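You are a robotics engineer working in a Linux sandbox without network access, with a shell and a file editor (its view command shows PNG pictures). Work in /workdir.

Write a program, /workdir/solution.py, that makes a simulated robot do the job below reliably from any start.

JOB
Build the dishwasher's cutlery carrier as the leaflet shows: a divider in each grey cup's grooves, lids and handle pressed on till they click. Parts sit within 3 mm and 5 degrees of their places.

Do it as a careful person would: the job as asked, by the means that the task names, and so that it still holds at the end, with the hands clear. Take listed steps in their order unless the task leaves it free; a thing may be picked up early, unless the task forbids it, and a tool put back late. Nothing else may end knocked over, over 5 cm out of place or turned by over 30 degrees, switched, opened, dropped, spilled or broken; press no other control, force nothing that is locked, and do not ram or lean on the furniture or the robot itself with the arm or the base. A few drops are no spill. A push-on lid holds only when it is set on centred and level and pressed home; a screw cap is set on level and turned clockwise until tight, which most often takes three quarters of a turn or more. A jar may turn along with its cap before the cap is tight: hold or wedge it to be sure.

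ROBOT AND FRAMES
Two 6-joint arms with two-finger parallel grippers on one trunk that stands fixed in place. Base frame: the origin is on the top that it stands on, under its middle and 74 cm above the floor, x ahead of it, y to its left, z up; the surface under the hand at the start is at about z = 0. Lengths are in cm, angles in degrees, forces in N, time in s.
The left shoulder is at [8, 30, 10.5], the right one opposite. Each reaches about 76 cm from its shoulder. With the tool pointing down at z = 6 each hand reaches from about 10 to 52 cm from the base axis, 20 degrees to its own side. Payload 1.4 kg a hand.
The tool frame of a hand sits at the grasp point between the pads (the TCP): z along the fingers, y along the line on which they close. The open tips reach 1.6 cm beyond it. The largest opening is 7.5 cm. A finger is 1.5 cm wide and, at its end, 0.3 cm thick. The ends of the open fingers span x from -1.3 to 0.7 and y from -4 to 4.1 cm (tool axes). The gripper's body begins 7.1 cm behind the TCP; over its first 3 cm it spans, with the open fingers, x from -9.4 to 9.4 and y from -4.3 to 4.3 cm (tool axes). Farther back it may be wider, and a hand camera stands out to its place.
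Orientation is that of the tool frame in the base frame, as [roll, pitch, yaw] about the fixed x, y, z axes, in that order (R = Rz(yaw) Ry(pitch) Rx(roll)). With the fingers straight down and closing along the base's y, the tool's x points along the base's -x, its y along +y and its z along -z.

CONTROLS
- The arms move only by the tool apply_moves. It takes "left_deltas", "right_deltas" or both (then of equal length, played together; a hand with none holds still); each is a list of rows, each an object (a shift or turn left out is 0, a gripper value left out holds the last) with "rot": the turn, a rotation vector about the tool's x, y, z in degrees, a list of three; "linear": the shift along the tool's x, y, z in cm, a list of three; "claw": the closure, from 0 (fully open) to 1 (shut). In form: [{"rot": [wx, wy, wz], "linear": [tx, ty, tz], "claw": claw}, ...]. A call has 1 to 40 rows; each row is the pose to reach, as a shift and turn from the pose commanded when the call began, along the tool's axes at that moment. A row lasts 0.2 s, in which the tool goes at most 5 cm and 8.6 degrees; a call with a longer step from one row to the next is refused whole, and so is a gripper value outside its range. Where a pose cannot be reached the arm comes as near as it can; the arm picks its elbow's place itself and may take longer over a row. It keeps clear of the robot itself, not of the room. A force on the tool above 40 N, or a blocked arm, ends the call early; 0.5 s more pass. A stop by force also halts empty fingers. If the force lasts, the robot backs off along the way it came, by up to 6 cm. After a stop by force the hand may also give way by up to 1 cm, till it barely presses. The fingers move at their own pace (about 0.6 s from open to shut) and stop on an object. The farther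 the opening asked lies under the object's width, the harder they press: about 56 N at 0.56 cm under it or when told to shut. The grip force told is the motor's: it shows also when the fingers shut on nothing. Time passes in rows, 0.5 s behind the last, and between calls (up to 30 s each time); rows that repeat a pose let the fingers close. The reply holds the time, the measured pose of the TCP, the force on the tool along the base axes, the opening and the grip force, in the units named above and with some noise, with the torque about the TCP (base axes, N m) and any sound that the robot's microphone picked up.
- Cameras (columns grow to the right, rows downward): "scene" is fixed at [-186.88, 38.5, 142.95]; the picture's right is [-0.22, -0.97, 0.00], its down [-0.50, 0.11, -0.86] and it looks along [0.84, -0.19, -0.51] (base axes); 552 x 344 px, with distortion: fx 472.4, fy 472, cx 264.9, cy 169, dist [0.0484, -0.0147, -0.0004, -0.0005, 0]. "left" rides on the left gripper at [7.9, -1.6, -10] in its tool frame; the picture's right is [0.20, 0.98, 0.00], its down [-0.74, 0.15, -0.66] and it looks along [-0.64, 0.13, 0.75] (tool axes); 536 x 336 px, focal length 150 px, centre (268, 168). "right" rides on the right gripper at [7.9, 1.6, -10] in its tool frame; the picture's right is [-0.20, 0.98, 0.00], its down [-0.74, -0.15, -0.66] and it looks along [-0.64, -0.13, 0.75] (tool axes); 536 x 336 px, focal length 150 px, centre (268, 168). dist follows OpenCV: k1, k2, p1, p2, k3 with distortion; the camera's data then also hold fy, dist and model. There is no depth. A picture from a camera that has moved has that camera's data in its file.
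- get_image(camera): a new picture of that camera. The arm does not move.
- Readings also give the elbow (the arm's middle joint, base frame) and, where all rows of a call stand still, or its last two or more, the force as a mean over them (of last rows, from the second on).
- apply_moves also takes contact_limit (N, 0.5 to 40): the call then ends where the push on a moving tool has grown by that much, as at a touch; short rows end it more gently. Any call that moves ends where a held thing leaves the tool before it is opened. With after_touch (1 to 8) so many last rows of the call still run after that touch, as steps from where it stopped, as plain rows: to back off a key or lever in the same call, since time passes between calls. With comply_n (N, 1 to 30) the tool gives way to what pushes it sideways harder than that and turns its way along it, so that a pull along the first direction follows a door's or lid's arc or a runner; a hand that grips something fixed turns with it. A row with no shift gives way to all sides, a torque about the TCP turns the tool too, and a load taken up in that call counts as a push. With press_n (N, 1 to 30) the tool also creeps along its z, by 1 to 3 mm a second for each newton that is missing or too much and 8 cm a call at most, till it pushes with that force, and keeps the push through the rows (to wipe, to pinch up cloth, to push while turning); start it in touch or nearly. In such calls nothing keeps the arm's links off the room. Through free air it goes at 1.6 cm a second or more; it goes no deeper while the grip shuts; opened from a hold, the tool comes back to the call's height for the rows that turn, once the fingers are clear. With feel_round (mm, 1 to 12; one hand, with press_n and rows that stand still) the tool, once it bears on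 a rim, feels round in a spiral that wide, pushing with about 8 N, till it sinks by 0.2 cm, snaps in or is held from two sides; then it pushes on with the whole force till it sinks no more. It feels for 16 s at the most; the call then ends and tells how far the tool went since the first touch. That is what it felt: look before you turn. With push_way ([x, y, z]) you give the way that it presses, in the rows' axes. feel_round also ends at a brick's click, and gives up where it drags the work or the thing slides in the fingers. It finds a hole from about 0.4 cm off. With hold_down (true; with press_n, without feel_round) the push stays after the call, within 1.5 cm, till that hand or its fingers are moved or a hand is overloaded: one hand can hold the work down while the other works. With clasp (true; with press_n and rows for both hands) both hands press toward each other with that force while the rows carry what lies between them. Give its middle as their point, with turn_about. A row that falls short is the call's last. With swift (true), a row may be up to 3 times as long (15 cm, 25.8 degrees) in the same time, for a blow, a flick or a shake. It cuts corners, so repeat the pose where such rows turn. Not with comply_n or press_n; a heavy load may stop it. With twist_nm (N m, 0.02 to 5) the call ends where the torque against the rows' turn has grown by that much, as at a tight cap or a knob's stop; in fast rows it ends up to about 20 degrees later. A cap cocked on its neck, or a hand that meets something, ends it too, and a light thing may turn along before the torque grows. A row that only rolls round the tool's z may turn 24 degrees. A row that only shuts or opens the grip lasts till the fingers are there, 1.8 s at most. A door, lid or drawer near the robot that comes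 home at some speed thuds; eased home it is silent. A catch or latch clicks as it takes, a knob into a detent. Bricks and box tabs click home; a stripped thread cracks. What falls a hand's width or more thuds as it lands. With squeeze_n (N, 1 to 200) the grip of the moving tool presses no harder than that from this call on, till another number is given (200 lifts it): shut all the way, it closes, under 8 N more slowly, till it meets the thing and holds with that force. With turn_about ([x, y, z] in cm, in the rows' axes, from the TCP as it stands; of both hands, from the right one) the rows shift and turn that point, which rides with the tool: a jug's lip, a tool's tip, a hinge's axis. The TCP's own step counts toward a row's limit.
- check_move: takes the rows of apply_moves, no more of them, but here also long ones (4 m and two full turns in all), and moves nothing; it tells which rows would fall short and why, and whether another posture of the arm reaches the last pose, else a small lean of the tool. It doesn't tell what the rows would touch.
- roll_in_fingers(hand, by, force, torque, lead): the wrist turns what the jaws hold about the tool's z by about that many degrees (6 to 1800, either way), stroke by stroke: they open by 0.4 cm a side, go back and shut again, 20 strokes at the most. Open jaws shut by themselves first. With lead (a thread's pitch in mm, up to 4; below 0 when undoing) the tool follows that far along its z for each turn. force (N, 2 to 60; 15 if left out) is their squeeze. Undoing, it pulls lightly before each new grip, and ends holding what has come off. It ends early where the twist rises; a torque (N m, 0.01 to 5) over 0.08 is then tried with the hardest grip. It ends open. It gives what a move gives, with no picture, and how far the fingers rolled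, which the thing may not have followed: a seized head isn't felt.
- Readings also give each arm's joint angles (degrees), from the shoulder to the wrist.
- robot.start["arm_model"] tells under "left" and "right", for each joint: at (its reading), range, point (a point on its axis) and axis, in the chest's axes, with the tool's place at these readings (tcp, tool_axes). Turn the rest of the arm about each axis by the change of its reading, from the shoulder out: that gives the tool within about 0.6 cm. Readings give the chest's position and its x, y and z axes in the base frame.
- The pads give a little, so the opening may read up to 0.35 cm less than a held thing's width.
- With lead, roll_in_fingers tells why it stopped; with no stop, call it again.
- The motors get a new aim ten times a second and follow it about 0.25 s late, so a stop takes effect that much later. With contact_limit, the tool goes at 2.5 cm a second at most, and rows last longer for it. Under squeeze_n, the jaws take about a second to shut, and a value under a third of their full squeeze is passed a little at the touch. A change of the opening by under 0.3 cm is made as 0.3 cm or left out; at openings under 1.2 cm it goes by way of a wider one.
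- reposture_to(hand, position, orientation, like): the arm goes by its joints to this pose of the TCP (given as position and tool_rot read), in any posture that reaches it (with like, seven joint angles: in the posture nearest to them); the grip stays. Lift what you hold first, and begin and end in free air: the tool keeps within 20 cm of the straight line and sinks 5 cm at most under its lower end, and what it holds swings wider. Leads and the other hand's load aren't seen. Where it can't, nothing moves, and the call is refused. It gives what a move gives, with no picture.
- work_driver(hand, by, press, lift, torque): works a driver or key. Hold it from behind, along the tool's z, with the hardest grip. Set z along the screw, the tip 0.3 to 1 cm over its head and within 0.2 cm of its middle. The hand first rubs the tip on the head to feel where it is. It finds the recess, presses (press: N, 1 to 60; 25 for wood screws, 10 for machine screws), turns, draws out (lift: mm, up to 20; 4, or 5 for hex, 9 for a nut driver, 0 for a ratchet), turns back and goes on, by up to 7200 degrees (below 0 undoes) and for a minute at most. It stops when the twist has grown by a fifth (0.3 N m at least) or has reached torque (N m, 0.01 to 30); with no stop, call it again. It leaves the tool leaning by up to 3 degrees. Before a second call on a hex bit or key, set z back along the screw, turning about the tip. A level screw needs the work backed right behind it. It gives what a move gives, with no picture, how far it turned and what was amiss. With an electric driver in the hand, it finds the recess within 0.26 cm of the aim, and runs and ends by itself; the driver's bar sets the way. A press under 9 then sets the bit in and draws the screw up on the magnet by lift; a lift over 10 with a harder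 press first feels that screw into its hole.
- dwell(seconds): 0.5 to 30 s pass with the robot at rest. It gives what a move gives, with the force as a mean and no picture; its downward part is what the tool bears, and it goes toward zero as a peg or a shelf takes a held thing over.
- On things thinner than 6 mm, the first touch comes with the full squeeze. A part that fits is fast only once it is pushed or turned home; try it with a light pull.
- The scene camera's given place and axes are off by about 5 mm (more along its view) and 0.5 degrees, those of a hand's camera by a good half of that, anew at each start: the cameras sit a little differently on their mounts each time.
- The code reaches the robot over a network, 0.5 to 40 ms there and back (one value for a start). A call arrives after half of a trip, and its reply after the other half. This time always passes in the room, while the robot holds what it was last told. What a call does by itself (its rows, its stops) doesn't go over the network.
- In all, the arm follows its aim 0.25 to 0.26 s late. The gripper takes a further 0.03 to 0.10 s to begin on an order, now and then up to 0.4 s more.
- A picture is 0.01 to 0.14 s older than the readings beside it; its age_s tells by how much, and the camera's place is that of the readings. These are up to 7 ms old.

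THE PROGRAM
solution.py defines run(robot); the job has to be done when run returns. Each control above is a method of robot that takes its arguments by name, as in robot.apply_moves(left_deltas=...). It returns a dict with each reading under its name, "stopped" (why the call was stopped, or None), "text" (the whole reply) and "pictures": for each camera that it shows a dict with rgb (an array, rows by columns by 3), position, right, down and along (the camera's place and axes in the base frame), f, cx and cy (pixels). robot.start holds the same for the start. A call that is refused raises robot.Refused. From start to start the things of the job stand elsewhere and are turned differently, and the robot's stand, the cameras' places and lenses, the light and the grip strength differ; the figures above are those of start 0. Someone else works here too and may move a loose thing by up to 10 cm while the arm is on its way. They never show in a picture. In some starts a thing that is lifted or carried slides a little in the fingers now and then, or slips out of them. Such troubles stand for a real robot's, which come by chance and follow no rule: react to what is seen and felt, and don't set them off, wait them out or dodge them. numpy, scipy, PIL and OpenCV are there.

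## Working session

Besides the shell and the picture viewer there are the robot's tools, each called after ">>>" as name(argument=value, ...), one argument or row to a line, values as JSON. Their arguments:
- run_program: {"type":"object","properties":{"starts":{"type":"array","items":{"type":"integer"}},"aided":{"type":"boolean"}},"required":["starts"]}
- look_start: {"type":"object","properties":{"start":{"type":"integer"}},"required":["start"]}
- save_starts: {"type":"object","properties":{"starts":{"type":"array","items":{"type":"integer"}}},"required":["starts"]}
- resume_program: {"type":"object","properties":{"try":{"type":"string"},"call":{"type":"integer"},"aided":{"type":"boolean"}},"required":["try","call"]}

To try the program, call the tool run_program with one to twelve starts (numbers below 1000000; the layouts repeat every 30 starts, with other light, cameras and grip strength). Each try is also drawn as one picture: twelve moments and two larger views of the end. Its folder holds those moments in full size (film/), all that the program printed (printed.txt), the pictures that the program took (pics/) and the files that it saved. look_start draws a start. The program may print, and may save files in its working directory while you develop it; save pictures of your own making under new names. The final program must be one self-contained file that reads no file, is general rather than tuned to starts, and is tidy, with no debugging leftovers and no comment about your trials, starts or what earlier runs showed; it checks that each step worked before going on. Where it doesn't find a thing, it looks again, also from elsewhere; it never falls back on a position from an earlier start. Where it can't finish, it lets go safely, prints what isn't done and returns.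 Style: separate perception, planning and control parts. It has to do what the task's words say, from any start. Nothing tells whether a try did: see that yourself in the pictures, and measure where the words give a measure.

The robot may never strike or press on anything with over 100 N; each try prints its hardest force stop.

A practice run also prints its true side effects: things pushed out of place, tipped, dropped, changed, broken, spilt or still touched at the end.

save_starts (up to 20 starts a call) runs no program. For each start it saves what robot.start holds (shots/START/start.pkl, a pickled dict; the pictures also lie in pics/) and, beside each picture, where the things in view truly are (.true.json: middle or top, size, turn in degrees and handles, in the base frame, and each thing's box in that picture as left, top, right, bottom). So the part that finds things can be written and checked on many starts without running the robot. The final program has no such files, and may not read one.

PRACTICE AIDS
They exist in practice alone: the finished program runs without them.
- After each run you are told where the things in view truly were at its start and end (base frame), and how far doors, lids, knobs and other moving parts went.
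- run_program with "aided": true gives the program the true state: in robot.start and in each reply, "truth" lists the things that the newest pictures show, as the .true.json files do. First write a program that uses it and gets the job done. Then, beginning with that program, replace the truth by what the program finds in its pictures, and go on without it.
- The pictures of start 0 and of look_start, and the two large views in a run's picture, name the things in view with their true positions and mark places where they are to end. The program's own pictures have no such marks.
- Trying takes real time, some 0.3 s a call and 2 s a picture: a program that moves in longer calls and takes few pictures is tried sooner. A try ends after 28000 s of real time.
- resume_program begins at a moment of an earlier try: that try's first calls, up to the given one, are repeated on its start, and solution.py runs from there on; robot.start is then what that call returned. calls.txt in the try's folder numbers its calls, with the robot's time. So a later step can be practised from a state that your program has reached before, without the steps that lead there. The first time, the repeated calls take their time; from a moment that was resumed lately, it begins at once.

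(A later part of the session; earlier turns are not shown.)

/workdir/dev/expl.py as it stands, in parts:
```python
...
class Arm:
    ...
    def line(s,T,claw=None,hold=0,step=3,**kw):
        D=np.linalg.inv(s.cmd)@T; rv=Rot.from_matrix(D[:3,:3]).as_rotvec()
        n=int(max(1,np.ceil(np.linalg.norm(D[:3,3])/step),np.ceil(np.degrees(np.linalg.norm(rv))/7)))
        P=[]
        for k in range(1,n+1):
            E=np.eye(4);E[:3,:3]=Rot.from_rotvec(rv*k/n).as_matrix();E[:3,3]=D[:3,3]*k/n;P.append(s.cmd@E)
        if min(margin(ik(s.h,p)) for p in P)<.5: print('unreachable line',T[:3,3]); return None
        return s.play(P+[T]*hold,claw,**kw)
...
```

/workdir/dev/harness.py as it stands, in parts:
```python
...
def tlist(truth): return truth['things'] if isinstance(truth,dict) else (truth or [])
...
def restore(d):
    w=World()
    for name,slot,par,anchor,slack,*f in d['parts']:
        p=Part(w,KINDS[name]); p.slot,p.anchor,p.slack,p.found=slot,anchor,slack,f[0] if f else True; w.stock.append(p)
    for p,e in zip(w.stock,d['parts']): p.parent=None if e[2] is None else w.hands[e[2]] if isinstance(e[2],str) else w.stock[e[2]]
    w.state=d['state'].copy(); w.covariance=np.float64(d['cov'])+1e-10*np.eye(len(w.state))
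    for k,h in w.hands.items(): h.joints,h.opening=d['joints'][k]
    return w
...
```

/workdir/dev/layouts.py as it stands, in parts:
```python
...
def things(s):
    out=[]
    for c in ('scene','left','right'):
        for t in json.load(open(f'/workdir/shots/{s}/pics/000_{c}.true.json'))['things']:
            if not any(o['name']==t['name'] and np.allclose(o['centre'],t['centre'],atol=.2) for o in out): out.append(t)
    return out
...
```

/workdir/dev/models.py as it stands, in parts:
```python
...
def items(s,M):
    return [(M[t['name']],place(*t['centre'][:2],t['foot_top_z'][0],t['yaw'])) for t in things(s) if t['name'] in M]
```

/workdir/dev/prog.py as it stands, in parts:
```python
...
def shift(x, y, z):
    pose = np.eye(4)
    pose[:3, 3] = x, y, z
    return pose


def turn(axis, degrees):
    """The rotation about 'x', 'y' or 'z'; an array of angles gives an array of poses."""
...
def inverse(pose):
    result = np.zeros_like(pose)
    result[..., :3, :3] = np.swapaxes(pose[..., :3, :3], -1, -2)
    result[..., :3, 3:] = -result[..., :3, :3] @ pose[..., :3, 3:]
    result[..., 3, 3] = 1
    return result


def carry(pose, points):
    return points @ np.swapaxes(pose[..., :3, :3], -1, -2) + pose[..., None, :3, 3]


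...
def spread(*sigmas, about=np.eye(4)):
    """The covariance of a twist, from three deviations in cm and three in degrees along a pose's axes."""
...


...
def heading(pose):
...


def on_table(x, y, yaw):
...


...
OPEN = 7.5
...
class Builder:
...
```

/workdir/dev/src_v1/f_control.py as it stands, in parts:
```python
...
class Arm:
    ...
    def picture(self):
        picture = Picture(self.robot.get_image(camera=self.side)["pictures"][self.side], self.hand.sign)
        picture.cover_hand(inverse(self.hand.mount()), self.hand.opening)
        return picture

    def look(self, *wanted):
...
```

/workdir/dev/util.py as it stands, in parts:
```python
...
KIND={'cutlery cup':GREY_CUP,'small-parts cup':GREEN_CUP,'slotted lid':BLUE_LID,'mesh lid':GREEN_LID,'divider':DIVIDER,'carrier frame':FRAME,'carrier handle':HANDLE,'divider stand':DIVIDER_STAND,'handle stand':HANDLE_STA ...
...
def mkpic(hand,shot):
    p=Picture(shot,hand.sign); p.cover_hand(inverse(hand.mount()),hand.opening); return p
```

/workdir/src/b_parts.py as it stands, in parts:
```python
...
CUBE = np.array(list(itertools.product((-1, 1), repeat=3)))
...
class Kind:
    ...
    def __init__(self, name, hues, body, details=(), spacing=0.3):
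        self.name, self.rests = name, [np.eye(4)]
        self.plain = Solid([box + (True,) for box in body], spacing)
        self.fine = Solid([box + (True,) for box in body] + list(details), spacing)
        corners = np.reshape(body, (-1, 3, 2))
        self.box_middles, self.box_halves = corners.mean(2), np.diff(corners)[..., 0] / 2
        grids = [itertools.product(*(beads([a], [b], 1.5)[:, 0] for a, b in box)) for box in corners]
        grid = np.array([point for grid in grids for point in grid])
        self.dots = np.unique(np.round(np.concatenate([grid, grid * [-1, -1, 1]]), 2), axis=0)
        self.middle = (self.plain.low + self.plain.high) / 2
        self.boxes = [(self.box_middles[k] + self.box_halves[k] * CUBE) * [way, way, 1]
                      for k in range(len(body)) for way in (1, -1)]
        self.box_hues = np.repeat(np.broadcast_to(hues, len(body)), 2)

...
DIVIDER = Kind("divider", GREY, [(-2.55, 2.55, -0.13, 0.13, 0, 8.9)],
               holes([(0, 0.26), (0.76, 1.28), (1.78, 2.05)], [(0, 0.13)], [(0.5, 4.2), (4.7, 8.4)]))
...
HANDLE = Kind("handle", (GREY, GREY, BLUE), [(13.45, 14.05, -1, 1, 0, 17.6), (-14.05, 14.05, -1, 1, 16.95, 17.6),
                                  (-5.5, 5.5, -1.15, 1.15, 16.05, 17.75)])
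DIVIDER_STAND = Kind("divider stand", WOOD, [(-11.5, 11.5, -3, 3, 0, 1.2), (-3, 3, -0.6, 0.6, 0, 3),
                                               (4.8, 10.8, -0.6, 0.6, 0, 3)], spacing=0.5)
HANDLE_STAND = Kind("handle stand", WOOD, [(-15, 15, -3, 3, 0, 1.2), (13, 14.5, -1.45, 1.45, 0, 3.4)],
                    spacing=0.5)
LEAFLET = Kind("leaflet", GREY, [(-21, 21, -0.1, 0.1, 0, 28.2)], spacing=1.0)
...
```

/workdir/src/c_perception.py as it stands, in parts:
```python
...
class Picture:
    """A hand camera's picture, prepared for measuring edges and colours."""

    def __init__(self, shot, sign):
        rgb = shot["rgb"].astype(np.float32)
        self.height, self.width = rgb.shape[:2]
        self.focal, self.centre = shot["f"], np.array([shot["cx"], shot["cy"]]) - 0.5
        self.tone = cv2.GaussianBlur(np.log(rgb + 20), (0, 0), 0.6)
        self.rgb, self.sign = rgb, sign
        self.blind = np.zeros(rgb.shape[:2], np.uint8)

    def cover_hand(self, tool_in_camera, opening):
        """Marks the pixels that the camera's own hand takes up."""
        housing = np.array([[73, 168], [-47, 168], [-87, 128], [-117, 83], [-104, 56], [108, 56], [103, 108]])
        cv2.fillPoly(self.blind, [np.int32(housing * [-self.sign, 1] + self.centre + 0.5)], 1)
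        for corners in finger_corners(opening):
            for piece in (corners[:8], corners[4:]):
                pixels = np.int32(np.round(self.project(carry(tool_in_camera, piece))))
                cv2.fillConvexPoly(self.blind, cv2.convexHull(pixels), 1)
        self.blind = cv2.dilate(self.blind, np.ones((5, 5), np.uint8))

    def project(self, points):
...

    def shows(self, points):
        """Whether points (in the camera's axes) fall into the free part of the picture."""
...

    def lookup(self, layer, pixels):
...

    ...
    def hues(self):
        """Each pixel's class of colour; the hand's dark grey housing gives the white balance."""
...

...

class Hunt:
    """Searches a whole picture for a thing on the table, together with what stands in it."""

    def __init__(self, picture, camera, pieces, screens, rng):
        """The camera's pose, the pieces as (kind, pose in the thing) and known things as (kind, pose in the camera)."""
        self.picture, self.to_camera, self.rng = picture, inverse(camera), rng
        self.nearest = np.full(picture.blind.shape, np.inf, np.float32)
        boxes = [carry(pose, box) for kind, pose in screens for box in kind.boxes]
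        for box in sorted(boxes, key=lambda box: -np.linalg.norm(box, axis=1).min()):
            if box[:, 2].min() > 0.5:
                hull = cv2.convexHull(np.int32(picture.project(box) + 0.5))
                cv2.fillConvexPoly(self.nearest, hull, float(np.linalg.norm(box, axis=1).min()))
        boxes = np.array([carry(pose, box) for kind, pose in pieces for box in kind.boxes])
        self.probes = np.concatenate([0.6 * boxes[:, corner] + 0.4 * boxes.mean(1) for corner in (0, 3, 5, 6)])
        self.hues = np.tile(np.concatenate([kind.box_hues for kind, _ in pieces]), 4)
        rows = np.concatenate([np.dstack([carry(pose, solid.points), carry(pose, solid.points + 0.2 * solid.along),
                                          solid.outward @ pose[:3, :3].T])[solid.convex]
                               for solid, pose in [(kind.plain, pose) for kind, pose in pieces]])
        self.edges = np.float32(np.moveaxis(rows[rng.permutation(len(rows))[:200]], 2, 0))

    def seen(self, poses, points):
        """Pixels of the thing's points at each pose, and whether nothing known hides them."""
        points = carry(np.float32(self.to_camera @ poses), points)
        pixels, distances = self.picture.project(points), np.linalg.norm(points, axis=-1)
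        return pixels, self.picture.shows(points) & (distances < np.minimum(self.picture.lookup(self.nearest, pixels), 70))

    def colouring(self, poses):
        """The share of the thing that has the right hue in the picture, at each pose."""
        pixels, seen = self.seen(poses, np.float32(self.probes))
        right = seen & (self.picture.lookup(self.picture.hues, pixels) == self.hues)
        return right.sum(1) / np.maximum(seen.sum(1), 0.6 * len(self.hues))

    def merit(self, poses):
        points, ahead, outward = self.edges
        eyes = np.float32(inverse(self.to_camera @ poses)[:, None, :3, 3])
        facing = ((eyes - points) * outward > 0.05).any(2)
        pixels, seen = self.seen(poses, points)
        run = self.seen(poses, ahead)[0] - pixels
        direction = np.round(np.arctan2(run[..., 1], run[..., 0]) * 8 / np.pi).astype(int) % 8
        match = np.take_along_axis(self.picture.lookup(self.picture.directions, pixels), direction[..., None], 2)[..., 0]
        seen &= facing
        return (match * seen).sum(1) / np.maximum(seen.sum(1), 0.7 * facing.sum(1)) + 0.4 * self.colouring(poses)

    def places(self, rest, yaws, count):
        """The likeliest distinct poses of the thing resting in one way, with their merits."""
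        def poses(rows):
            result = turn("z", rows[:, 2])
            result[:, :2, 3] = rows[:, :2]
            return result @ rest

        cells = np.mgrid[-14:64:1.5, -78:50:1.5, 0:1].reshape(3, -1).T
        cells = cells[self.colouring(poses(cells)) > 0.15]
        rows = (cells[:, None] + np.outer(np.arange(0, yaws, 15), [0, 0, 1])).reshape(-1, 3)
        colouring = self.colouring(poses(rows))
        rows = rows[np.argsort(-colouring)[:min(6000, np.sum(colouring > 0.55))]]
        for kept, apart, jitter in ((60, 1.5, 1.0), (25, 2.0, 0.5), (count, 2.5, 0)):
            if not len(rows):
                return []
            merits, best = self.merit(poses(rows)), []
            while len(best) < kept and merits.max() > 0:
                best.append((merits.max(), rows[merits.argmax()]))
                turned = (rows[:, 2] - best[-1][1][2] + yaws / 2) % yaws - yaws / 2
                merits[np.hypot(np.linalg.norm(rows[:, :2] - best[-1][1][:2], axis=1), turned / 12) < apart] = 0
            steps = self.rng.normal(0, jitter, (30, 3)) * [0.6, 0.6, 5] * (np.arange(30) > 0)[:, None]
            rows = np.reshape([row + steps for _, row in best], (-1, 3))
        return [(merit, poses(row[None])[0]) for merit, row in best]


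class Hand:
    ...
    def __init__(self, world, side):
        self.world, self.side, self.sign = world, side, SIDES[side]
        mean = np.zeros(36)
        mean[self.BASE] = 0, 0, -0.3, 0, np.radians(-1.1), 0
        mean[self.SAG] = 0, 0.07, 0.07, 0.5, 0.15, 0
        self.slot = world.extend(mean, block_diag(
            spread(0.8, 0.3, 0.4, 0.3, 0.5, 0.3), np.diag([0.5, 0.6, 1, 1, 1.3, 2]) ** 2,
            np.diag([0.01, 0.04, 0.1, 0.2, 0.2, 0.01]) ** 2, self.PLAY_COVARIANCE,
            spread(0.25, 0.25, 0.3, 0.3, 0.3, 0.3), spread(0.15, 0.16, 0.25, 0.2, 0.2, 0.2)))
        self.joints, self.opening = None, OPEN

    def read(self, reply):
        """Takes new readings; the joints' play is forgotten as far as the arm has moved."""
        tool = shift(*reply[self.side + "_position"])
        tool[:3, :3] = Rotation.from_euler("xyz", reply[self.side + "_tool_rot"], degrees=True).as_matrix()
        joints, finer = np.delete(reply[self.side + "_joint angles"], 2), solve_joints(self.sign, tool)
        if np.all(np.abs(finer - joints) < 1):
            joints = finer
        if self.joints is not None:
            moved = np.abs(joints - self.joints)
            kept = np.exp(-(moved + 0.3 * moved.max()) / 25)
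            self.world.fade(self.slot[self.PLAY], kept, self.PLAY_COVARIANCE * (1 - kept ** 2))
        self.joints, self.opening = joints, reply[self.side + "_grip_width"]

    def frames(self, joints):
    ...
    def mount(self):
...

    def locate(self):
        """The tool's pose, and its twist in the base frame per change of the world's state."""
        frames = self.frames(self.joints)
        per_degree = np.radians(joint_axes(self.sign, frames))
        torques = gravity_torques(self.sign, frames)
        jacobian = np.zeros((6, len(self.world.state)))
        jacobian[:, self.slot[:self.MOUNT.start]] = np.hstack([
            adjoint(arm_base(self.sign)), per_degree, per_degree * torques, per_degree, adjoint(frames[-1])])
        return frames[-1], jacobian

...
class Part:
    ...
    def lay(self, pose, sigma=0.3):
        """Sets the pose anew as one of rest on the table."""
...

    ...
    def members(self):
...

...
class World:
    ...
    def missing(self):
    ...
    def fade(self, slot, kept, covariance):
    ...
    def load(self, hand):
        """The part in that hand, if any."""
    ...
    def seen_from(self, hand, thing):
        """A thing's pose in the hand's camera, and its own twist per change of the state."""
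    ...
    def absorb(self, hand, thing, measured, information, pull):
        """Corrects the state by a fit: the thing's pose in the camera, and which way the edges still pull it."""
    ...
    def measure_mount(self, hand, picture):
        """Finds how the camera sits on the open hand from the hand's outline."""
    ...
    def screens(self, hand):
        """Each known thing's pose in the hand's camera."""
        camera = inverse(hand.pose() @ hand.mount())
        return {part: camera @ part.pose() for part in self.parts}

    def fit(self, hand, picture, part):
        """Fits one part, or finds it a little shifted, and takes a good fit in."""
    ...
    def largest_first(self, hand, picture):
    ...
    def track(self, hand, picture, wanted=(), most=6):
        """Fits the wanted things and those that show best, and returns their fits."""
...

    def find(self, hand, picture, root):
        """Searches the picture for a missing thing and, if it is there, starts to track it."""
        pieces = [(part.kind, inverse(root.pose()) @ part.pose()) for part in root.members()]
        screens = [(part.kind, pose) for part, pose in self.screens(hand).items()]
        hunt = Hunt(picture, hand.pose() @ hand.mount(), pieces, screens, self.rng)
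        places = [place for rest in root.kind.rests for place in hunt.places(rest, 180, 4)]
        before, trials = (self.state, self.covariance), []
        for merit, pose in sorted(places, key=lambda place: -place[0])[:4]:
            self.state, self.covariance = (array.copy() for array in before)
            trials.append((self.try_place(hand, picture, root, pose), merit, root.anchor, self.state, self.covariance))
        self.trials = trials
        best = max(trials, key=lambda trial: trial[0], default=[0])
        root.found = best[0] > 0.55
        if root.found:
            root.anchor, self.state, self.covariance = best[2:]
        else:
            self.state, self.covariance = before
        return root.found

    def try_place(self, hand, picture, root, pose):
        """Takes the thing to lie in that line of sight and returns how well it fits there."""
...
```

>>> run_program(
  starts=[1,2,3,9,12,17,22,27],
  aided=true,
)

```text
start 1: the program ran to its end; ended at 64 s after 38 calls; force stops 0; side effects: none; picture: runs/011_start1/film.png
truly, at the start (base frame, cm): carrier frame middle [20.7, -11.5, 1.8], turned 177.0 degrees; cutlery cup middle [14.2, 10.0, 5.0], turned -123.0 degrees; divider middle [22.0, -26.8, 5.7], turned -4.0 degrees; cutlery cup middle [33.0, 33.3, 5.0], turned 100.0 degrees; divider middle [29.8, -27.3, 5.7], turned -4.0 degrees; cutlery cup middle [18.9, 25.3, 5.0], turned -72.0 degrees; divider middle [37.5, -27.8, 5.7], turned -4.0 degrees; small-parts cup middle [31.8, 17.2, 5.0], turned -84.0 degrees; slotted lid middle [42.5, -17.9, 1.3], turned 108.0 degrees; slotted lid middle [45.9, -0.1, 1.3], turned -73.0 degrees; slotted lid middle [26.6, 2.2, 1.3], turned -38.0 degrees; mesh lid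 middle [44.9, 28.5, 1.3], turned 64.0 degrees; carrier handle middle [27.5, -36.3, 10.1], turned 2.0 degrees; divider stand middle [29.8, -27.3, 1.5], turned -4.0 degrees; hot handle middle [38.9, 44.0, 1.3], turned -70.0 degrees; bell cover middle [29.9, 45.0, 1.4], turned -90.0 degrees
truly, at the end (base frame, cm): carrier frame middle [20.7, -11.5, 1.8], turned 177.0 degrees; cutlery cup middle [14.2, 10.0, 5.0], turned -123.0 degrees; divider middle [22.0, -26.8, 5.7], turned -4.0 degrees; cutlery cup middle [33.0, 33.3, 5.0], turned 100.0 degrees; divider middle [29.8, -27.3, 5.7], turned -4.0 degrees; cutlery cup middle [18.9, 25.3, 5.0], turned -72.0 degrees; divider middle [37.5, -27.8, 5.7], turned -4.0 degrees; small-parts cup middle [31.8, 17.2, 5.0], turned -84.0 degrees; slotted lid middle [42.5, -17.9, 1.3], turned 108.0 degrees; slotted lid middle [45.9, -0.1, 1.3], turned -73.0 degrees; slotted lid middle [26.6, 2.2, 1.3], turned -38.0 degrees; mesh lid middle [44.9, 28.5, 1.3], turned 64.0 degrees; carrier handle middle [27.5, -36.3, 10.1], turned 2.0 degrees; filter housing middle [25.4, -52.0, 6.0], turned -90.0 degrees; filter housing middle [15.4, -52.0, 6.0], turned -90.0 degrees; handle stand middle [27.5, -36.3, 1.7], turned 2.0 degrees
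calls 38 sim 63.8 real 104 cpu 1

start 2: the program ran to its end; ended at 64 s after 38 calls; force stops 0; side effects: none; picture: runs/011_start2/film.png
truly, at the start (base frame, cm): carrier frame middle [25.1, -11.6, 1.8], turned 88.0 degrees; cutlery cup middle [31.4, 11.9, 5.0], turned -85.0 degrees; divider middle [26.7, -33.1, 5.7], turned 1.0 degrees; cutlery cup middle [55.8, 16.7, 5.0], turned 177.0 degrees; divider middle [34.5, -32.9, 5.7], turned 1.0 degrees; cutlery cup middle [-0.5, 14.8, 5.0], turned 150.0 degrees; divider middle [42.3, -32.7, 5.7], turned 1.0 degrees; small-parts cup middle [33.0, 21.3, 5.0], turned -73.0 degrees; slotted lid middle [39.5, -24.0, 1.3], turned -94.0 degrees; slotted lid middle [41.6, -6.2, 1.3], turned -89.0 degrees; slotted lid middle [37.7, -14.6, 1.3], turned -80.0 degrees; mesh lid middle [40.1, 2.9, 1.3], turned -94.0 degrees; carrier handle middle [29.4, -44.6, 10.1], turned -2.0 degrees; hot handle middle [38.9, 34.0, 1.3], turned -70.0 degrees; divider stand middle [34.5, -32.9, 1.5], turned 1.0 degrees; bell cover middle [29.9, 35.0, 1.4], turned -90.0 degrees
truly, at the end (base frame, cm): carrier frame middle [25.1, -11.6, 1.8], turned 88.0 degrees; cutlery cup middle [31.4, 11.9, 5.0], turned -85.0 degrees; divider middle [26.7, -33.1, 5.7], turned 1.0 degrees; cutlery cup middle [55.8, 16.7, 5.0], turned 177.0 degrees; divider middle [34.5, -32.9, 5.7], turned 1.0 degrees; cutlery cup middle [-0.5, 14.8, 5.0], turned 150.0 degrees; divider middle [42.3, -32.7, 5.7], turned 1.0 degrees; small-parts cup middle [33.0, 21.3, 5.0], turned -73.0 degrees; slotted lid middle [39.5, -24.0, 1.3], turned -94.0 degrees; slotted lid middle [41.6, -6.2, 1.3], turned -89.0 degrees; slotted lid middle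 [37.7, -14.6, 1.3], turned -80.0 degrees; mesh lid middle [40.1, 2.9, 1.3], turned -94.0 degrees; carrier handle middle [29.4, -44.6, 10.1], turned -2.0 degrees; bell cover middle [29.9, 35.0, 1.4], turned -90.0 degrees; bonnet nut middle [22.4, 43.5, 0.8], turned -90.0 degrees; bell cover middle [29.9, 43.5, 1.4], turned -90.0 degrees
calls 38 sim 63.6 real 96 cpu 1

start 3: the program ran to its end; ended at 65 s after 38 calls; force stops 0; side effects: none; picture: runs/011_start3/film.png
truly, at the start (base frame, cm): carrier frame middle [18.5, -15.5, 1.8], turned -94.0 degrees; cutlery cup middle [22.8, 9.2, 5.0], turned 58.0 degrees; divider middle [30.4, -35.3, 5.7], turned 0.0 degrees; cutlery cup middle [55.4, 22.9, 5.0], turned 37.0 degrees; divider middle [38.2, -35.3, 5.7], turned 0.0 degrees; cutlery cup middle [6.8, 14.3, 5.0], turned 126.0 degrees; divider middle [46.0, -35.3, 5.7], turned 0.0 degrees; small-parts cup middle [38.0, 14.1, 5.0], turned -83.0 degrees; slotted lid middle [42.6, -21.0, 1.3], turned -100.0 degrees; slotted lid middle [36.9, -8.8, 1.3], turned -90.0 degrees; slotted lid middle [31.6, -18.6, 1.3], turned 172.0 degrees; mesh lid middle [40.8, 4.3, 1.3], turned -72.0 degrees; carrier handle middle [35.3, -44.2, 10.1], turned 1.0 degrees; hot handle middle [38.9, 34.0, 1.3], turned -70.0 degrees; divider stand middle [38.2, -35.3, 1.5], turned 0.0 degrees; bell cover middle [29.9, 35.0, 1.4], turned -90.0 degrees
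truly, at the end (base frame, cm): carrier frame middle [18.5, -15.5, 1.8], turned -94.0 degrees; cutlery cup middle [22.8, 9.2, 5.0], turned 58.0 degrees; divider middle [30.4, -35.3, 5.7], turned 0.0 degrees; cutlery cup middle [55.4, 22.9, 5.0], turned 37.0 degrees; divider middle [38.2, -35.3, 5.7], turned 0.0 degrees; cutlery cup middle [6.8, 14.3, 5.0], turned 126.0 degrees; divider middle [46.0, -35.3, 5.7], turned 0.0 degrees; small-parts cup middle [38.0, 14.1, 5.0], turned -83.0 degrees; slotted lid middle [42.6, -21.0, 1.3], turned -100.0 degrees; slotted lid middle [36.9, -8.8, 1.3], turned -90.0 degrees; slotted lid middle [31.6, -18.6, 1.3], turned 172.0 degrees; carrier handle middle [35.3, -44.2, 10.1], turned 1.0 degrees; bonnet nut middle [22.4, 35.0, 0.8], turned -90.0 degrees; bonnet nut middle [22.4, 43.5, 0.8], turned -90.0 degrees; bell cover middle [29.9, 35.0, 1.4], turned -90.0 degrees; bell cover middle [29.9, 43.5, 1.4], turned -90.0 degrees
calls 38 sim 65.3 real 106 cpu 1

start 9: the program ran to its end; ended at 63 s after 38 calls; force stops 0; side effects: none; picture: runs/011_start9/film.png
truly, at the start (base frame, cm): carrier frame middle [21.4, -14.9, 1.8], turned -90.0 degrees; cutlery cup middle [26.3, 6.5, 5.0], turned -10.0 degrees; divider middle [19.8, -37.7, 5.7], turned -4.0 degrees; cutlery cup middle [32.7, 17.4, 5.0], turned -84.0 degrees; divider middle [27.6, -38.2, 5.7], turned -4.0 degrees; cutlery cup middle [17.2, 20.5, 5.0], turned 92.0 degrees; divider middle [35.4, -38.7, 5.7], turned -4.0 degrees; small-parts cup middle [44.4, 11.1, 5.0], turned -13.0 degrees; slotted lid middle [33.6, -29.3, 1.3], turned 87.0 degrees; slotted lid middle [37.2, -3.7, 1.3], turned -152.0 degrees; slotted lid middle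 [33.6, -16.2, 1.3], turned -106.0 degrees; mesh lid middle [7.2, -15.4, 1.3], turned 3.0 degrees; carrier handle middle [30.3, -46.6, 10.1], turned 0.0 degrees; dome nut middle [41.4, 34.0, 1.1], turned -90.0 degrees; hot handle middle [33.9, 29.0, 1.3], turned -70.0 degrees; filter housing middle [10.4, -67.0, 6.0], turned -90.0 degrees
truly, at the end (base frame, cm): carrier frame middle [21.4, -14.9, 1.8], turned -90.0 degrees; cutlery cup middle [26.3, 6.5, 5.0], turned -10.0 degrees; divider middle [19.8, -37.7, 5.7], turned -4.0 degrees; cutlery cup middle [32.7, 17.4, 5.0], turned -84.0 degrees; divider middle [27.6, -38.2, 5.7], turned -4.0 degrees; cutlery cup middle [17.2, 20.5, 5.0], turned 92.0 degrees; divider middle [35.4, -38.7, 5.7], turned -4.0 degrees; small-parts cup middle [44.4, 11.1, 5.0], turned -13.0 degrees; slotted lid middle [33.6, -29.3, 1.3], turned 87.0 degrees; slotted lid middle [37.2, -3.7, 1.3], turned -152.0 degrees; slotted lid middle [33.6, -16.2, 1.3], turned -106.0 degrees; mesh lid middle [7.2, -15.4, 1.3], turned 3.0 degrees; carrier handle middle [30.3, -46.7, 10.1], turned 0.0 degrees; divider stand middle [27.6, -38.2, 1.5], turned -4.0 degrees; bell cover middle [24.9, 38.5, 1.4], turned -90.0 degrees; bonnet nut middle [17.4, 38.5, 0.8], turned -90.0 degrees
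calls 38 sim 63.4 real 102 cpu 1

start 12: the program ran to its end; ended at 64 s after 38 calls; force stops 0; side effects: none; picture: runs/011_start12/film.png
truly, at the start (base frame, cm): carrier frame middle [29.4, -30.1, 1.8], turned -91.0 degrees; cutlery cup middle [9.9, -13.3, 5.0], turned 145.0 degrees; divider middle [26.6, -53.5, 5.7], turned 0.0 degrees; cutlery cup middle [35.3, -7.9, 5.0], turned 5.0 degrees; divider middle [34.4, -53.5, 5.7], turned 0.0 degrees; cutlery cup middle [22.6, -7.5, 5.0], turned 39.0 degrees; divider middle [42.2, -53.5, 5.7], turned 0.0 degrees; small-parts cup middle [15.5, 5.4, 5.0], turned 123.0 degrees; slotted lid middle [44.4, -45.0, 1.3], turned -96.0 degrees; slotted lid middle [43.2, -26.7, 1.3], turned -95.0 degrees; slotted lid middle [43.8, -36.5, 1.3], turned -86.0 degrees; mesh lid middle [47.3, -10.8, 1.3], turned 5.0 degrees; carrier handle middle [31.2, -62.3, 10.1], turned -3.0 degrees; cold handle middle [38.9, 24.0, 1.3], turned -35.0 degrees; bell cover middle [29.9, 23.5, 1.4], turned -90.0 degrees; dome nut middle [46.4, 19.0, 1.1], turned -90.0 degrees
truly, at the end (base frame, cm): carrier frame middle [29.4, -30.1, 1.8], turned -91.0 degrees; cutlery cup middle [9.9, -13.3, 5.0], turned 145.0 degrees; divider middle [26.6, -53.5, 5.7], turned 0.0 degrees; cutlery cup middle [35.3, -7.9, 5.0], turned 5.0 degrees; divider middle [34.4, -53.5, 5.7], turned 0.0 degrees; cutlery cup middle [22.6, -7.5, 5.0], turned 39.0 degrees; divider middle [42.2, -53.5, 5.7], turned 0.0 degrees; small-parts cup middle [15.5, 5.4, 5.0], turned 123.0 degrees; slotted lid middle [44.4, -45.0, 1.3], turned -96.0 degrees; slotted lid middle [43.2, -26.7, 1.3], turned -95.0 degrees; slotted lid middle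 [43.8, -36.5, 1.3], turned -86.0 degrees; mesh lid middle [47.3, -10.8, 1.3], turned 5.0 degrees; carrier handle middle [31.2, -62.3, 10.1], turned -3.0 degrees; faucet base middle [35.4, 46.0, 6.3], turned -90.0 degrees; divider stand middle [34.4, -53.5, 1.5], turned 0.0 degrees; cold handle middle [38.9, 24.0, 1.3], turned -35.0 degrees
calls 38 sim 64.1 real 104 cpu 1

start 17: the program ran to its end; ended at 64 s after 38 calls; force stops 0; side effects: none; picture: runs/011_start17/film.png
truly, at the start (base frame, cm): carrier frame middle [22.6, -14.5, 1.8], turned 100.0 degrees; cutlery cup middle [34.0, 12.3, 5.0], turned -74.0 degrees; cutlery cup middle [40.1, 23.1, 5.0], turned -10.0 degrees; divider middle [25.6, -35.8, 5.7], turned -1.0 degrees; cutlery cup middle [22.7, 22.5, 5.0], turned 77.0 degrees; divider middle [33.4, -35.9, 5.7], turned -1.0 degrees; small-parts cup middle [53.7, 12.2, 5.0], turned 128.0 degrees; slotted lid middle [37.3, -25.3, 1.3], turned -82.0 degrees; slotted lid middle [39.5, -6.2, 1.3], turned -76.0 degrees; slotted lid middle [40.1, -15.3, 1.3], turned -80.0 degrees; mesh lid middle [39.9, 2.9, 1.3], turned -87.0 degrees; carrier handle middle [34.7, -44.9, 10.1], turned -6.0 degrees; hot handle middle [38.9, 34.0, 1.3], turned -70.0 degrees; bell cover middle [29.9, 35.0, 1.4], turned -90.0 degrees; dome nut middle [46.4, 39.0, 1.1], turned -90.0 degrees; cold handle middle [38.9, 44.0, 1.3], turned -35.0 degrees
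truly, at the end (base frame, cm): carrier frame middle [22.6, -14.5, 1.8], turned 100.0 degrees; cutlery cup middle [34.0, 12.3, 5.0], turned -74.0 degrees; divider middle [17.8, -35.7, 5.7], turned -1.0 degrees; cutlery cup middle [40.1, 23.1, 5.0], turned -10.0 degrees; divider middle [25.6, -35.8, 5.7], turned -1.0 degrees; cutlery cup middle [22.7, 22.5, 5.0], turned 77.0 degrees; divider middle [33.4, -35.9, 5.7], turned -1.0 degrees; small-parts cup middle [53.7, 12.2, 5.0], turned 128.0 degrees; slotted lid middle [37.3, -25.3, 1.3], turned -82.0 degrees; slotted lid middle [39.5, -6.2, 1.3], turned -76.0 degrees; slotted lid middle [40.1, -15.3, 1.3], turned -80.0 degrees; mesh lid middle [39.9, 2.9, 1.3], turned -87.0 degrees; carrier handle middle [34.7, -44.9, 10.1], turned -6.0 degrees; bonnet nut middle [22.4, 35.0, 0.8], turned -90.0 degrees; bell cover middle [29.9, 35.0, 1.4], turned -90.0 degrees; bonnet nut middle [22.4, 43.5, 0.8], turned -90.0 degrees
calls 38 sim 63.6 real 96 cpu 1

start 22: the program ran to its end; ended at 63 s after 38 calls; force stops 0; side effects: none; picture: runs/011_start22/film.png
truly, at the start (base frame, cm): carrier frame middle [23.3, -30.6, 1.8], turned -99.0 degrees; cutlery cup middle [21.6, -8.1, 5.0], turned -85.0 degrees; divider middle [25.0, -52.8, 5.7], turned 2.0 degrees; cutlery cup middle [39.7, 3.6, 5.0], turned -171.0 degrees; divider middle [32.8, -52.5, 5.7], turned 2.0 degrees; cutlery cup middle [21.5, 4.1, 5.0], turned -77.0 degrees; divider middle [40.6, -52.2, 5.7], turned 2.0 degrees; small-parts cup middle [37.3, -8.2, 5.0], turned -66.0 degrees; slotted lid middle [36.8, -44.1, 1.3], turned -87.0 degrees; slotted lid middle [41.9, -25.2, 1.3], turned -87.0 degrees; slotted lid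 middle [45.2, -34.2, 1.3], turned -111.0 degrees; mesh lid middle [41.6, -17.3, 1.3], turned -87.0 degrees; carrier handle middle [39.6, -63.7, 10.1], turned -10.0 degrees; cold handle middle [38.9, 24.0, 1.3], turned -35.0 degrees; bell cover middle [29.9, 23.5, 1.4], turned -90.0 degrees; dome nut middle [46.4, 19.0, 1.1], turned -90.0 degrees
truly, at the end (base frame, cm): carrier frame middle [23.3, -30.6, 1.8], turned -99.0 degrees; cutlery cup middle [21.6, -8.1, 5.0], turned -85.0 degrees; divider middle [25.0, -52.8, 5.7], turned 2.0 degrees; cutlery cup middle [39.7, 3.6, 5.0], turned -171.0 degrees; divider middle [32.8, -52.5, 5.7], turned 2.0 degrees; cutlery cup middle [21.5, 4.1, 5.0], turned -77.0 degrees; divider middle [40.6, -52.2, 5.7], turned 2.0 degrees; small-parts cup middle [37.3, -8.2, 5.0], turned -66.0 degrees; slotted lid middle [36.8, -44.1, 1.3], turned -87.0 degrees; slotted lid middle [41.9, -25.2, 1.3], turned -87.0 degrees; slotted lid middle [45.2, -34.2, 1.3], turned -111.0 degrees; mesh lid middle [41.6, -17.3, 1.3], turned -87.0 degrees; carrier handle middle [39.6, -63.7, 10.1], turned -10.0 degrees; faucet base middle [35.4, 46.0, 6.3], turned -90.0 degrees; bell cover middle [29.9, 23.5, 1.4], turned -90.0 degrees; divider stand middle [32.8, -52.5, 1.5], turned 2.0 degrees
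calls 38 sim 63.2 real 96 cpu 1

start 27: the program ran to its end; ended at 64 s after 38 calls; force stops 0; side effects: none; picture: runs/011_start27/film.png
truly, at the start (base frame, cm): carrier frame middle [21.7, -19.9, 1.8], turned 95.0 degrees; cutlery cup middle [15.7, 2.9, 5.0], turned -30.0 degrees; divider middle [14.4, -40.0, 5.7], turned 0.0 degrees; cutlery cup middle [54.9, 11.7, 5.0], turned 12.0 degrees; divider middle [22.2, -40.0, 5.7], turned 0.0 degrees; cutlery cup middle [28.6, 19.0, 5.0], turned 76.0 degrees; divider middle [30.0, -40.0, 5.7], turned 0.0 degrees; small-parts cup middle [33.3, 6.7, 5.0], turned -88.0 degrees; slotted lid middle [36.1, -30.5, 1.3], turned -84.0 degrees; slotted lid middle [36.2, -11.1, 1.3], turned -92.0 degrees; slotted lid middle [36.3, -20.9, 1.3], turned -89.0 degrees; mesh lid middle [34.1, -2.7, 1.3], turned -84.0 degrees; carrier handle middle [26.7, -50.0, 10.1], turned -4.0 degrees; dome nut middle [41.4, 34.0, 1.1], turned -90.0 degrees; hot handle middle [33.9, 29.0, 1.3], turned -70.0 degrees; cold handle middle [33.9, 39.0, 1.3], turned -35.0 degrees
truly, at the end (base frame, cm): carrier frame middle [21.7, -19.9, 1.8], turned 95.0 degrees; cutlery cup middle [15.7, 2.9, 5.0], turned -30.0 degrees; divider middle [14.4, -40.0, 5.7], turned 0.0 degrees; cutlery cup middle [54.9, 11.7, 5.0], turned 12.0 degrees; divider middle [22.2, -40.0, 5.7], turned 0.0 degrees; cutlery cup middle [28.6, 19.0, 5.0], turned 76.0 degrees; divider middle [30.0, -40.0, 5.7], turned 0.0 degrees; small-parts cup middle [33.3, 6.7, 5.0], turned -88.0 degrees; slotted lid middle [36.1, -30.5, 1.3], turned -84.0 degrees; slotted lid middle [36.2, -11.1, 1.3], turned -92.0 degrees; slotted lid middle [36.3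, -20.9, 1.3], turned -89.0 degrees; mesh lid middle [34.1, -2.7, 1.3], turned -84.0 degrees; carrier handle middle [26.7, -50.0, 10.1], turned -4.0 degrees; divider stand middle [22.2, -40.0, 1.5], turned 0.0 degrees; bell cover middle [24.9, 38.5, 1.4], turned -90.0 degrees; bell cover middle [24.9, 30.0, 1.4], turned -90.0 degrees
calls 38 sim 63.5 real 97 cpu 1
```

```bash
cd /workdir && python3 - <<'E'
s=open('src/c_perception.py').read()
s=s.replace('''    def __init__(self, shot, sign):
        rgb = shot["rgb"].astype(np.float32)
''','''    def __init__(self, shot, hand):
        rgb = shot["rgb"].astype(np.float32)
''').replace('''        self.rgb, self.sign = rgb, sign
        self.blind = np.zeros(rgb.shape[:2], np.uint8)
''','''        self.rgb, self.hand, self.joints = rgb, hand, hand.joints
        self.blind = np.zeros(rgb.shape[:2], np.uint8)
        self.cover_hand(inverse(hand.mount()), hand.opening)
''').replace("[-self.sign, 1] + self.centre","[-self.hand.sign, 1] + self.centre")
s=s.replace('''        if self.joints is not None:
            moved = np.abs(joints - self.joints)
            kept = np.exp(-(moved + 0.3 * moved.max()) / 25)
            self.world.fade(self.slot[self.PLAY], kept, self.PLAY_COVARIANCE * (1 - kept ** 2))
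        self.joints, self.opening = joints, reply[self.side + "_grip_width"]
''','''        self.assume(joints)
        self.opening = reply[self.side + "_grip_width"]

    def assume(self, joints):
        """Takes the arm to stand at these readings; the joints' play is forgotten as far as they differ."""
        moved = np.abs(joints - self.joints)
        kept = np.exp(-(moved + 0.3 * moved.max()) / 25)
        self.world.fade(self.slot[self.PLAY], kept, self.PLAY_COVARIANCE * (1 - kept ** 2))
        self.joints = joints
''').replace('''        """Takes new readings; the joints' play is forgotten as far as the arm has moved."""
''','').replace("self.joints, self.opening = None, OPEN","self.joints, self.opening = np.zeros(6), OPEN")
s=s.replace('''    def locate(self):
        """The tool's pose, and its twist''','''    def camera(self):
        return self.pose() @ self.mount()

    def locate(self):
        """The tool's pose, and its twist''')
a=s.index('class Hunt:'); b=s.index('    def merit(self')
s=s[:a]+'''class Hunt:
    """Searches a whole picture for a thing on the table, together with what stands in it."""

    def __init__(self, world, picture, root):
        self.picture, self.to_camera, self.rng = picture, inverse(picture.hand.camera()), world.rng
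        known = [box for part in world.parts if part.root() is not root for box in carry(part.pose(), part.kind.boxes)]
        self.nearest = self.paint(known, None, np.inf)
        pieces = [(part.kind, inverse(root.pose()) @ part.pose()) for part in root.members()]
        self.boxes = np.concatenate([carry(pose, kind.boxes) for kind, pose in pieces])
        self.hues = np.concatenate([kind.box_hues for kind, _ in pieces])
        self.probes = np.concatenate([0.6 * self.boxes[:, k] + 0.4 * self.boxes.mean(1) for k in (0, 3, 5, 6)])
        rows = np.concatenate([np.dstack([carry(pose, solid.points), carry(pose, solid.points + 0.2 * solid.along),
                                          solid.outward @ pose[:3, :3].T])[solid.convex]
                               for solid, pose in [(kind.plain, pose) for kind, pose in pieces]])
        self.edges = np.float32(np.moveaxis(rows[self.rng.permutation(len(rows))[:150]], 2, 0))

    def paint(self, boxes, values, background):
        """A layer that holds, for each pixel, the value (or else the distance) of the nearest box there."""
        layer = np.full(self.picture.blind.shape, background, np.float32)
        boxes = carry(self.to_camera, np.reshape(boxes, (-1, 8, 3)))
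        distances = np.linalg.norm(boxes, axis=2).min(1)
        for k in np.argsort(-distances):
            if boxes[k, :, 2].min() > 0.5:
                hull = cv2.convexHull(np.int32(self.picture.project(boxes[k]) + 0.5))
                cv2.fillConvexPoly(layer, hull, float((distances if values is None else values)[k]))
        return layer

    def seen(self, poses, points):
        """Pixels of the thing's points at each pose, and whether nothing known hides them."""
        points = carry(np.float32(self.to_camera @ poses), np.float32(points))
        pixels, distances = self.picture.project(points), np.linalg.norm(points, axis=-1)
        return pixels, self.picture.shows(points) & (distances < self.picture.lookup(self.nearest, pixels))

    def colouring(self, poses):
        """The share of the thing that has the right hue in the picture, at each pose."""
        pixels, seen = self.seen(poses, self.probes)
        right = seen & (self.picture.lookup(self.picture.hues, pixels) == np.tile(self.hues, 4))
        return right.sum(1) / np.maximum(seen.sum(1), 0.7 * len(self.probes))

    def silhouette(self, pose):
        """The shares of the thing's telling hue inside its outline, and of other hues just outside it."""
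        boxes, hue = carry(pose, self.boxes), self.hues.max()
        body = np.uint8(self.paint(boxes, self.hues, -1) == hue)
        free, right = self.picture.blind == 0, self.picture.hues == hue
        inside = free & (body > 0) & (self.paint(boxes, None, np.inf) < self.nearest)
        wide, narrow = (cv2.dilate(body, np.ones((k, k))) for k in (9, 3))
        ring = free & (wide > narrow) & np.isinf(self.nearest)
        return np.sum(right[inside]) / (inside.sum() + 10), np.sum(~right[ring]) / (ring.sum() + 10)

'''+s[b:]
s=s.replace('''        cells = cells[self.colouring(poses(cells)) > 0.15]
''','''        eye = inverse(self.to_camera)[:3, 3]
        cells = cells[np.linalg.norm(cells[:, :2] - eye[:2], axis=1) < 45]
        cells = cells[self.colouring(poses(cells)) > 0.15]
''').replace("min(6000,","min(3000,").replace("((60, 1.5, 1.0), (25, 2.0, 0.5), (count, 2.5, 0))","((40, 1.5, 1.0), (15, 2.0, 0.5), (count, 2.5, 0))")
s=s.replace("camera = inverse(hand.pose() @ hand.mount())","camera = inverse(hand.camera())")
a=s.index('    def find(self, hand')
s=s[:a]+'''    def try_place(self, picture, root, seen):
        """Takes the thing to lie about so in the camera and returns how well it fits there."""
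        hand = picture.hand
        pose = hand.camera() @ seen
        root.lay(on_table(*pose[:2, 3], 0) @ root.upright, 10)
        sightline = shift(*root.kind.middle)
        sightline[:3, :3] = Rotation.align_vectors([inverse(seen)[:3, 3] - root.kind.middle], [[0, 0, 1]])[0].as_matrix()
        self.absorb(hand, root, seen, np.linalg.inv(spread(0.5, 0.5, 4, 4, 4, 4, about=sightline)), np.zeros(6))
        fits = [self.fit(hand, picture, part) for part in self.largest_first(hand, picture) if part.root() is root]
        size = sum(fit.size for fit in fits)
        share = sum(fit.size * fit.share for fit in fits) / max(size, 1)
        return sum(fit.size * fit.score for fit in fits) / (size + 1), size, share, *Hunt(self, picture, root).silhouette(root.pose())

'''+'\n'
open('src/c_perception.py','w').write(s)
s=open('src/b_parts.py').read()
s=s.replace('''self.boxes = [(self.box_middles[k] + self.box_halves[k] * CUBE) * [way, way, 1]
                      for k in range(len(body)) for way in (1, -1)]''','''self.boxes = np.array([(middle + half * CUBE) * [way, way, 1]
                               for middle, half in zip(self.box_middles, self.box_halves) for way in (1, -1)])''')
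open('src/b_parts.py','w').write(s)
s=open('src/f_control.py').read()
s=s.replace('''        picture = Picture(self.robot.get_image(camera=self.side)["pictures"][self.side], self.hand.sign)
        picture.cover_hand(inverse(self.hand.mount()), self.hand.opening)
        return picture
''','''        return Picture(self.robot.get_image(camera=self.side)["pictures"][self.side], self.hand)
''')
open('src/f_control.py','w').write(s)
s=open('dev/util.py').read()
s=s.replace("p=Picture(shot,hand.sign); p.cover_hand(inverse(hand.mount()),hand.opening); return p","return Picture(shot,hand)")
open('dev/util.py','w').write(s)
E
python3 dev/build.py && cd dev && cat > t_feat.py <<'E'
from view import *
KIND['carrier leaflet']=LEAFLET
def allthings(run,P):
    s=int(run.split('start')[-1]); T=list(things(s%30))
    for e in P:
        for t in tlist(e['truth']):
            if not any(o['name']==t['name'] and np.allclose(o['centre'],t['centre'],atol=.5) for o in T): T.append(t)
    return s,T
def setup(run,n=18):
    P=load(run)[:n]; s,T=allthings(run,P)
    class R: start=pickle.load(open(f'/workdir/shots/{s%30}/start.pkl','rb'))
    b=Builder(R); w=b.world; pics=[]
    for i,e in enumerate(P):
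        h=w.hands[e['h']]; j,h.opening=e['before']['joints'][e['h']]; h.assume(j)
        if i%9<3: w.measure_mount(h,Picture(e['pic'],h))
        pics.append(Picture(e['pic'],h))
    return b,w,pics,T
def place_truth(w,T):
    used=[]
    for root in w.missing():
        k={DIVIDER_STAND:DIVIDER,HANDLE_STAND:HANDLE}.get(root.kind,root.kind)
        ts=[t for t in T if KIND.get(t['name']) is k and not any(t is u for u in used)]
        if not ts or k is LEAFLET: continue
        c=np.mean([t['centre'][:2] for t in ts],0) if k is DIVIDER else ts[0]['centre'][:2]
        used.append(ts[0]); root.lay(on_table(*c,ts[0]['yaw']),.1)
if __name__=='__main__':
  rows=[]
  for run in sys.argv[1].split(','):
    b,w,pics,T=setup(run); place_truth(w,T)
    for _ in range(2):
        for p in pics: p.hand.assume(p.joints); w.track(p.hand,p)
    true=[]
    for p in pics: p.hand.assume(p.joints); w.track(p.hand,p); true.append([(q.kind,T_) for q,T_ in w.screens(p.hand).items()])
    b,w,pics,T=setup(run); t0=time.time(); th=0
    for i,p in enumerate(pics):
        p.hand.assume(p.joints)
        for root in {r.kind:r for r in w.missing() if r.kind is not LEAFLET}.values():
            t1=time.time(); pl=Hunt(w,p,root).places(np.eye(4),180,4); th+=time.time()-t1
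            for merit,pose in pl:
                if merit<.6: continue
                before=w.state.copy(),w.covariance.copy(); root.upright=turn('z',heading(pose))
                f=w.try_place(p,root,inverse(p.hand.camera())@pose); seen=w.seen_from(p.hand,root)[0]
                d,a=min([(np.linalg.norm(r[:3,3]),abs((heading(r)+90)%180-90)) for k,T_ in true[i] if k is root.kind for r in [inverse(T_)@seen]])
                rows.append((run,i,root.kind.name,merit,*f,np.linalg.norm(seen[:3,3]),d,a))
                w.state,w.covariance=before; root.found=False
    print(run,time.time()-t0,th,flush=True)
  pickle.dump(rows,open(sys.argv[2],'wb'))
E
(python3 t_feat.py 011_start1,011_start2,011_start3 f1.pkl & python3 t_feat.py 011_start9,011_start12,011_start27 f2.pkl; wait)
```

```text
011_start9 55.300804138183594 27.4400372505188
011_start1 56.98604154586792 27.69232702255249
011_start12 56.89613747596741 28.1058189868927
011_start2 54.07609987258911 26.7972891330719
011_start27 57.15513038635254 27.79188895225525
011_start3 53.023959159851074 26.261475801467896
```

```bash
cd /workdir/dev && cat > t_feat2.py <<'E'
import pickle,numpy as np,cv2
R=pickle.load(open('f1.pkl','rb'))+pickle.load(open('f2.pkl','rb'))
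kinds=sorted({r[2] for r in R}); tiles=[]
for xi,yi,name in ((lambda r:r[3],lambda r:r[4],'merit/fit'),(lambda r:r[7],lambda r:r[8],'inside/ring')):
  for k in kinds:
    im=np.full((260,260,3),255,np.uint8)
    for g in range(0,11,2): cv2.line(im,(int(g*24),0),(int(g*24),260),(225,)*3); cv2.line(im,(0,250-int(g*24)),(260,250-int(g*24)),(225,)*3)
    for r in sorted(R,key=lambda r:-r[10]):
        if r[2]!=k or r[5]<30 or r[6]<.5: continue
        col=(0,160,0) if r[10]<1.5 and r[11]<8 else (0,160,255) if r[10]<4 else (0,0,255)
        cv2.circle(im,(int(xi(r)*240)-(60 if name[0]=='m' else 0),250-int(yi(r)*240)),2,col,-1)
    cv2.putText(im,k+' '+name,(3,255),0,.45,(0,0,0)); cv2.rectangle(im,(0,0),(259,259),(0,0,0)); tiles.append(im)
n=len(kinds); cv2.imwrite('m.png',np.vstack([np.hstack(tiles[:n]),np.hstack(tiles[n:])]))
for k in kinds:
    rs=[r for r in R if r[2]==k and r[5]>30 and r[6]>.5]; ok=lambda r:r[10]<1.5 and r[11]<8
    f=lambda r:r[4]*r[7]*(0.3+0.7*r[8])*r[3]
    print(k,'true',np.round(np.percentile([f(r) for r in rs if ok(r)],[10,50,90]),2),sum(map(ok,rs)),'false top',[(round(f(r),2),round(r[10],1),round(r[11]),round(r[9])) for r in sorted(rs,key=f,reverse=True) if not ok(r)][:5])
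E
python3 t_feat2.py | sed 's/np.float64//g'
```

```text
divider stand true [0.2  0.29 0.46] 23 false top [((0.33), (8.0), 0, 44), ((0.31), (14.4), 85, 41), ((0.31), (17.9), 85, 41), ((0.31), (5.3), 1, 44), ((0.3), (22.6), 84, 38)]
frame true [0.29 0.51 0.65] 43 false top [((0.67), (7.4), 8, 39), ((0.63), (7.8), 9, 37), ((0.63), (8.3), 9, 37), ((0.58), (7.7), 8, 43), ((0.56), (7.6), 10, 38)]
green cup true [0.35 0.48 0.63] 37 false top [((0.67), (11.8), 13, 44), ((0.62), (12.8), 13, 56), ((0.6), (18.3), 17, 40), ((0.59), (10.8), 14, 53), ((0.59), (11.2), 12, 50)]
grey cup true [0.31 0.53 0.66] 101 false top [((0.7), (15.3), 2, 41), ((0.66), (1.8), 1, 45), ((0.66), (15.5), 2, 40), ((0.64), (6.0), 25, 42), ((0.63), (5.9), 24, 38)]
handle stand true [0.15 0.28 0.5 ] 25 false top [((0.46), (6.0), 1, 39), ((0.29), (1.8), 2, 43), ((0.28), (3.8), 1, 37), ((0.28), (3.8), 1, 38), ((0.28), (3.7), 1, 37)]
mesh lid true [0.36 0.66 0.77] 36 false top [((0.79), (9.8), 9, 40), ((0.79), (9.0), 9, 41), ((0.7), (10.1), 9, 48), ((0.69), (11.9), 4, 42), ((0.67), (9.4), 8, 49)]
slotted lid true [0.34 0.47 0.54] 109 false top [((0.59), (5.1), 7, 47), ((0.55), (6.6), 11, 48), ((0.54), (4.9), 6, 39), ((0.54), (8.7), 11, 47), ((0.53), (8.4), 2, 50)]
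```

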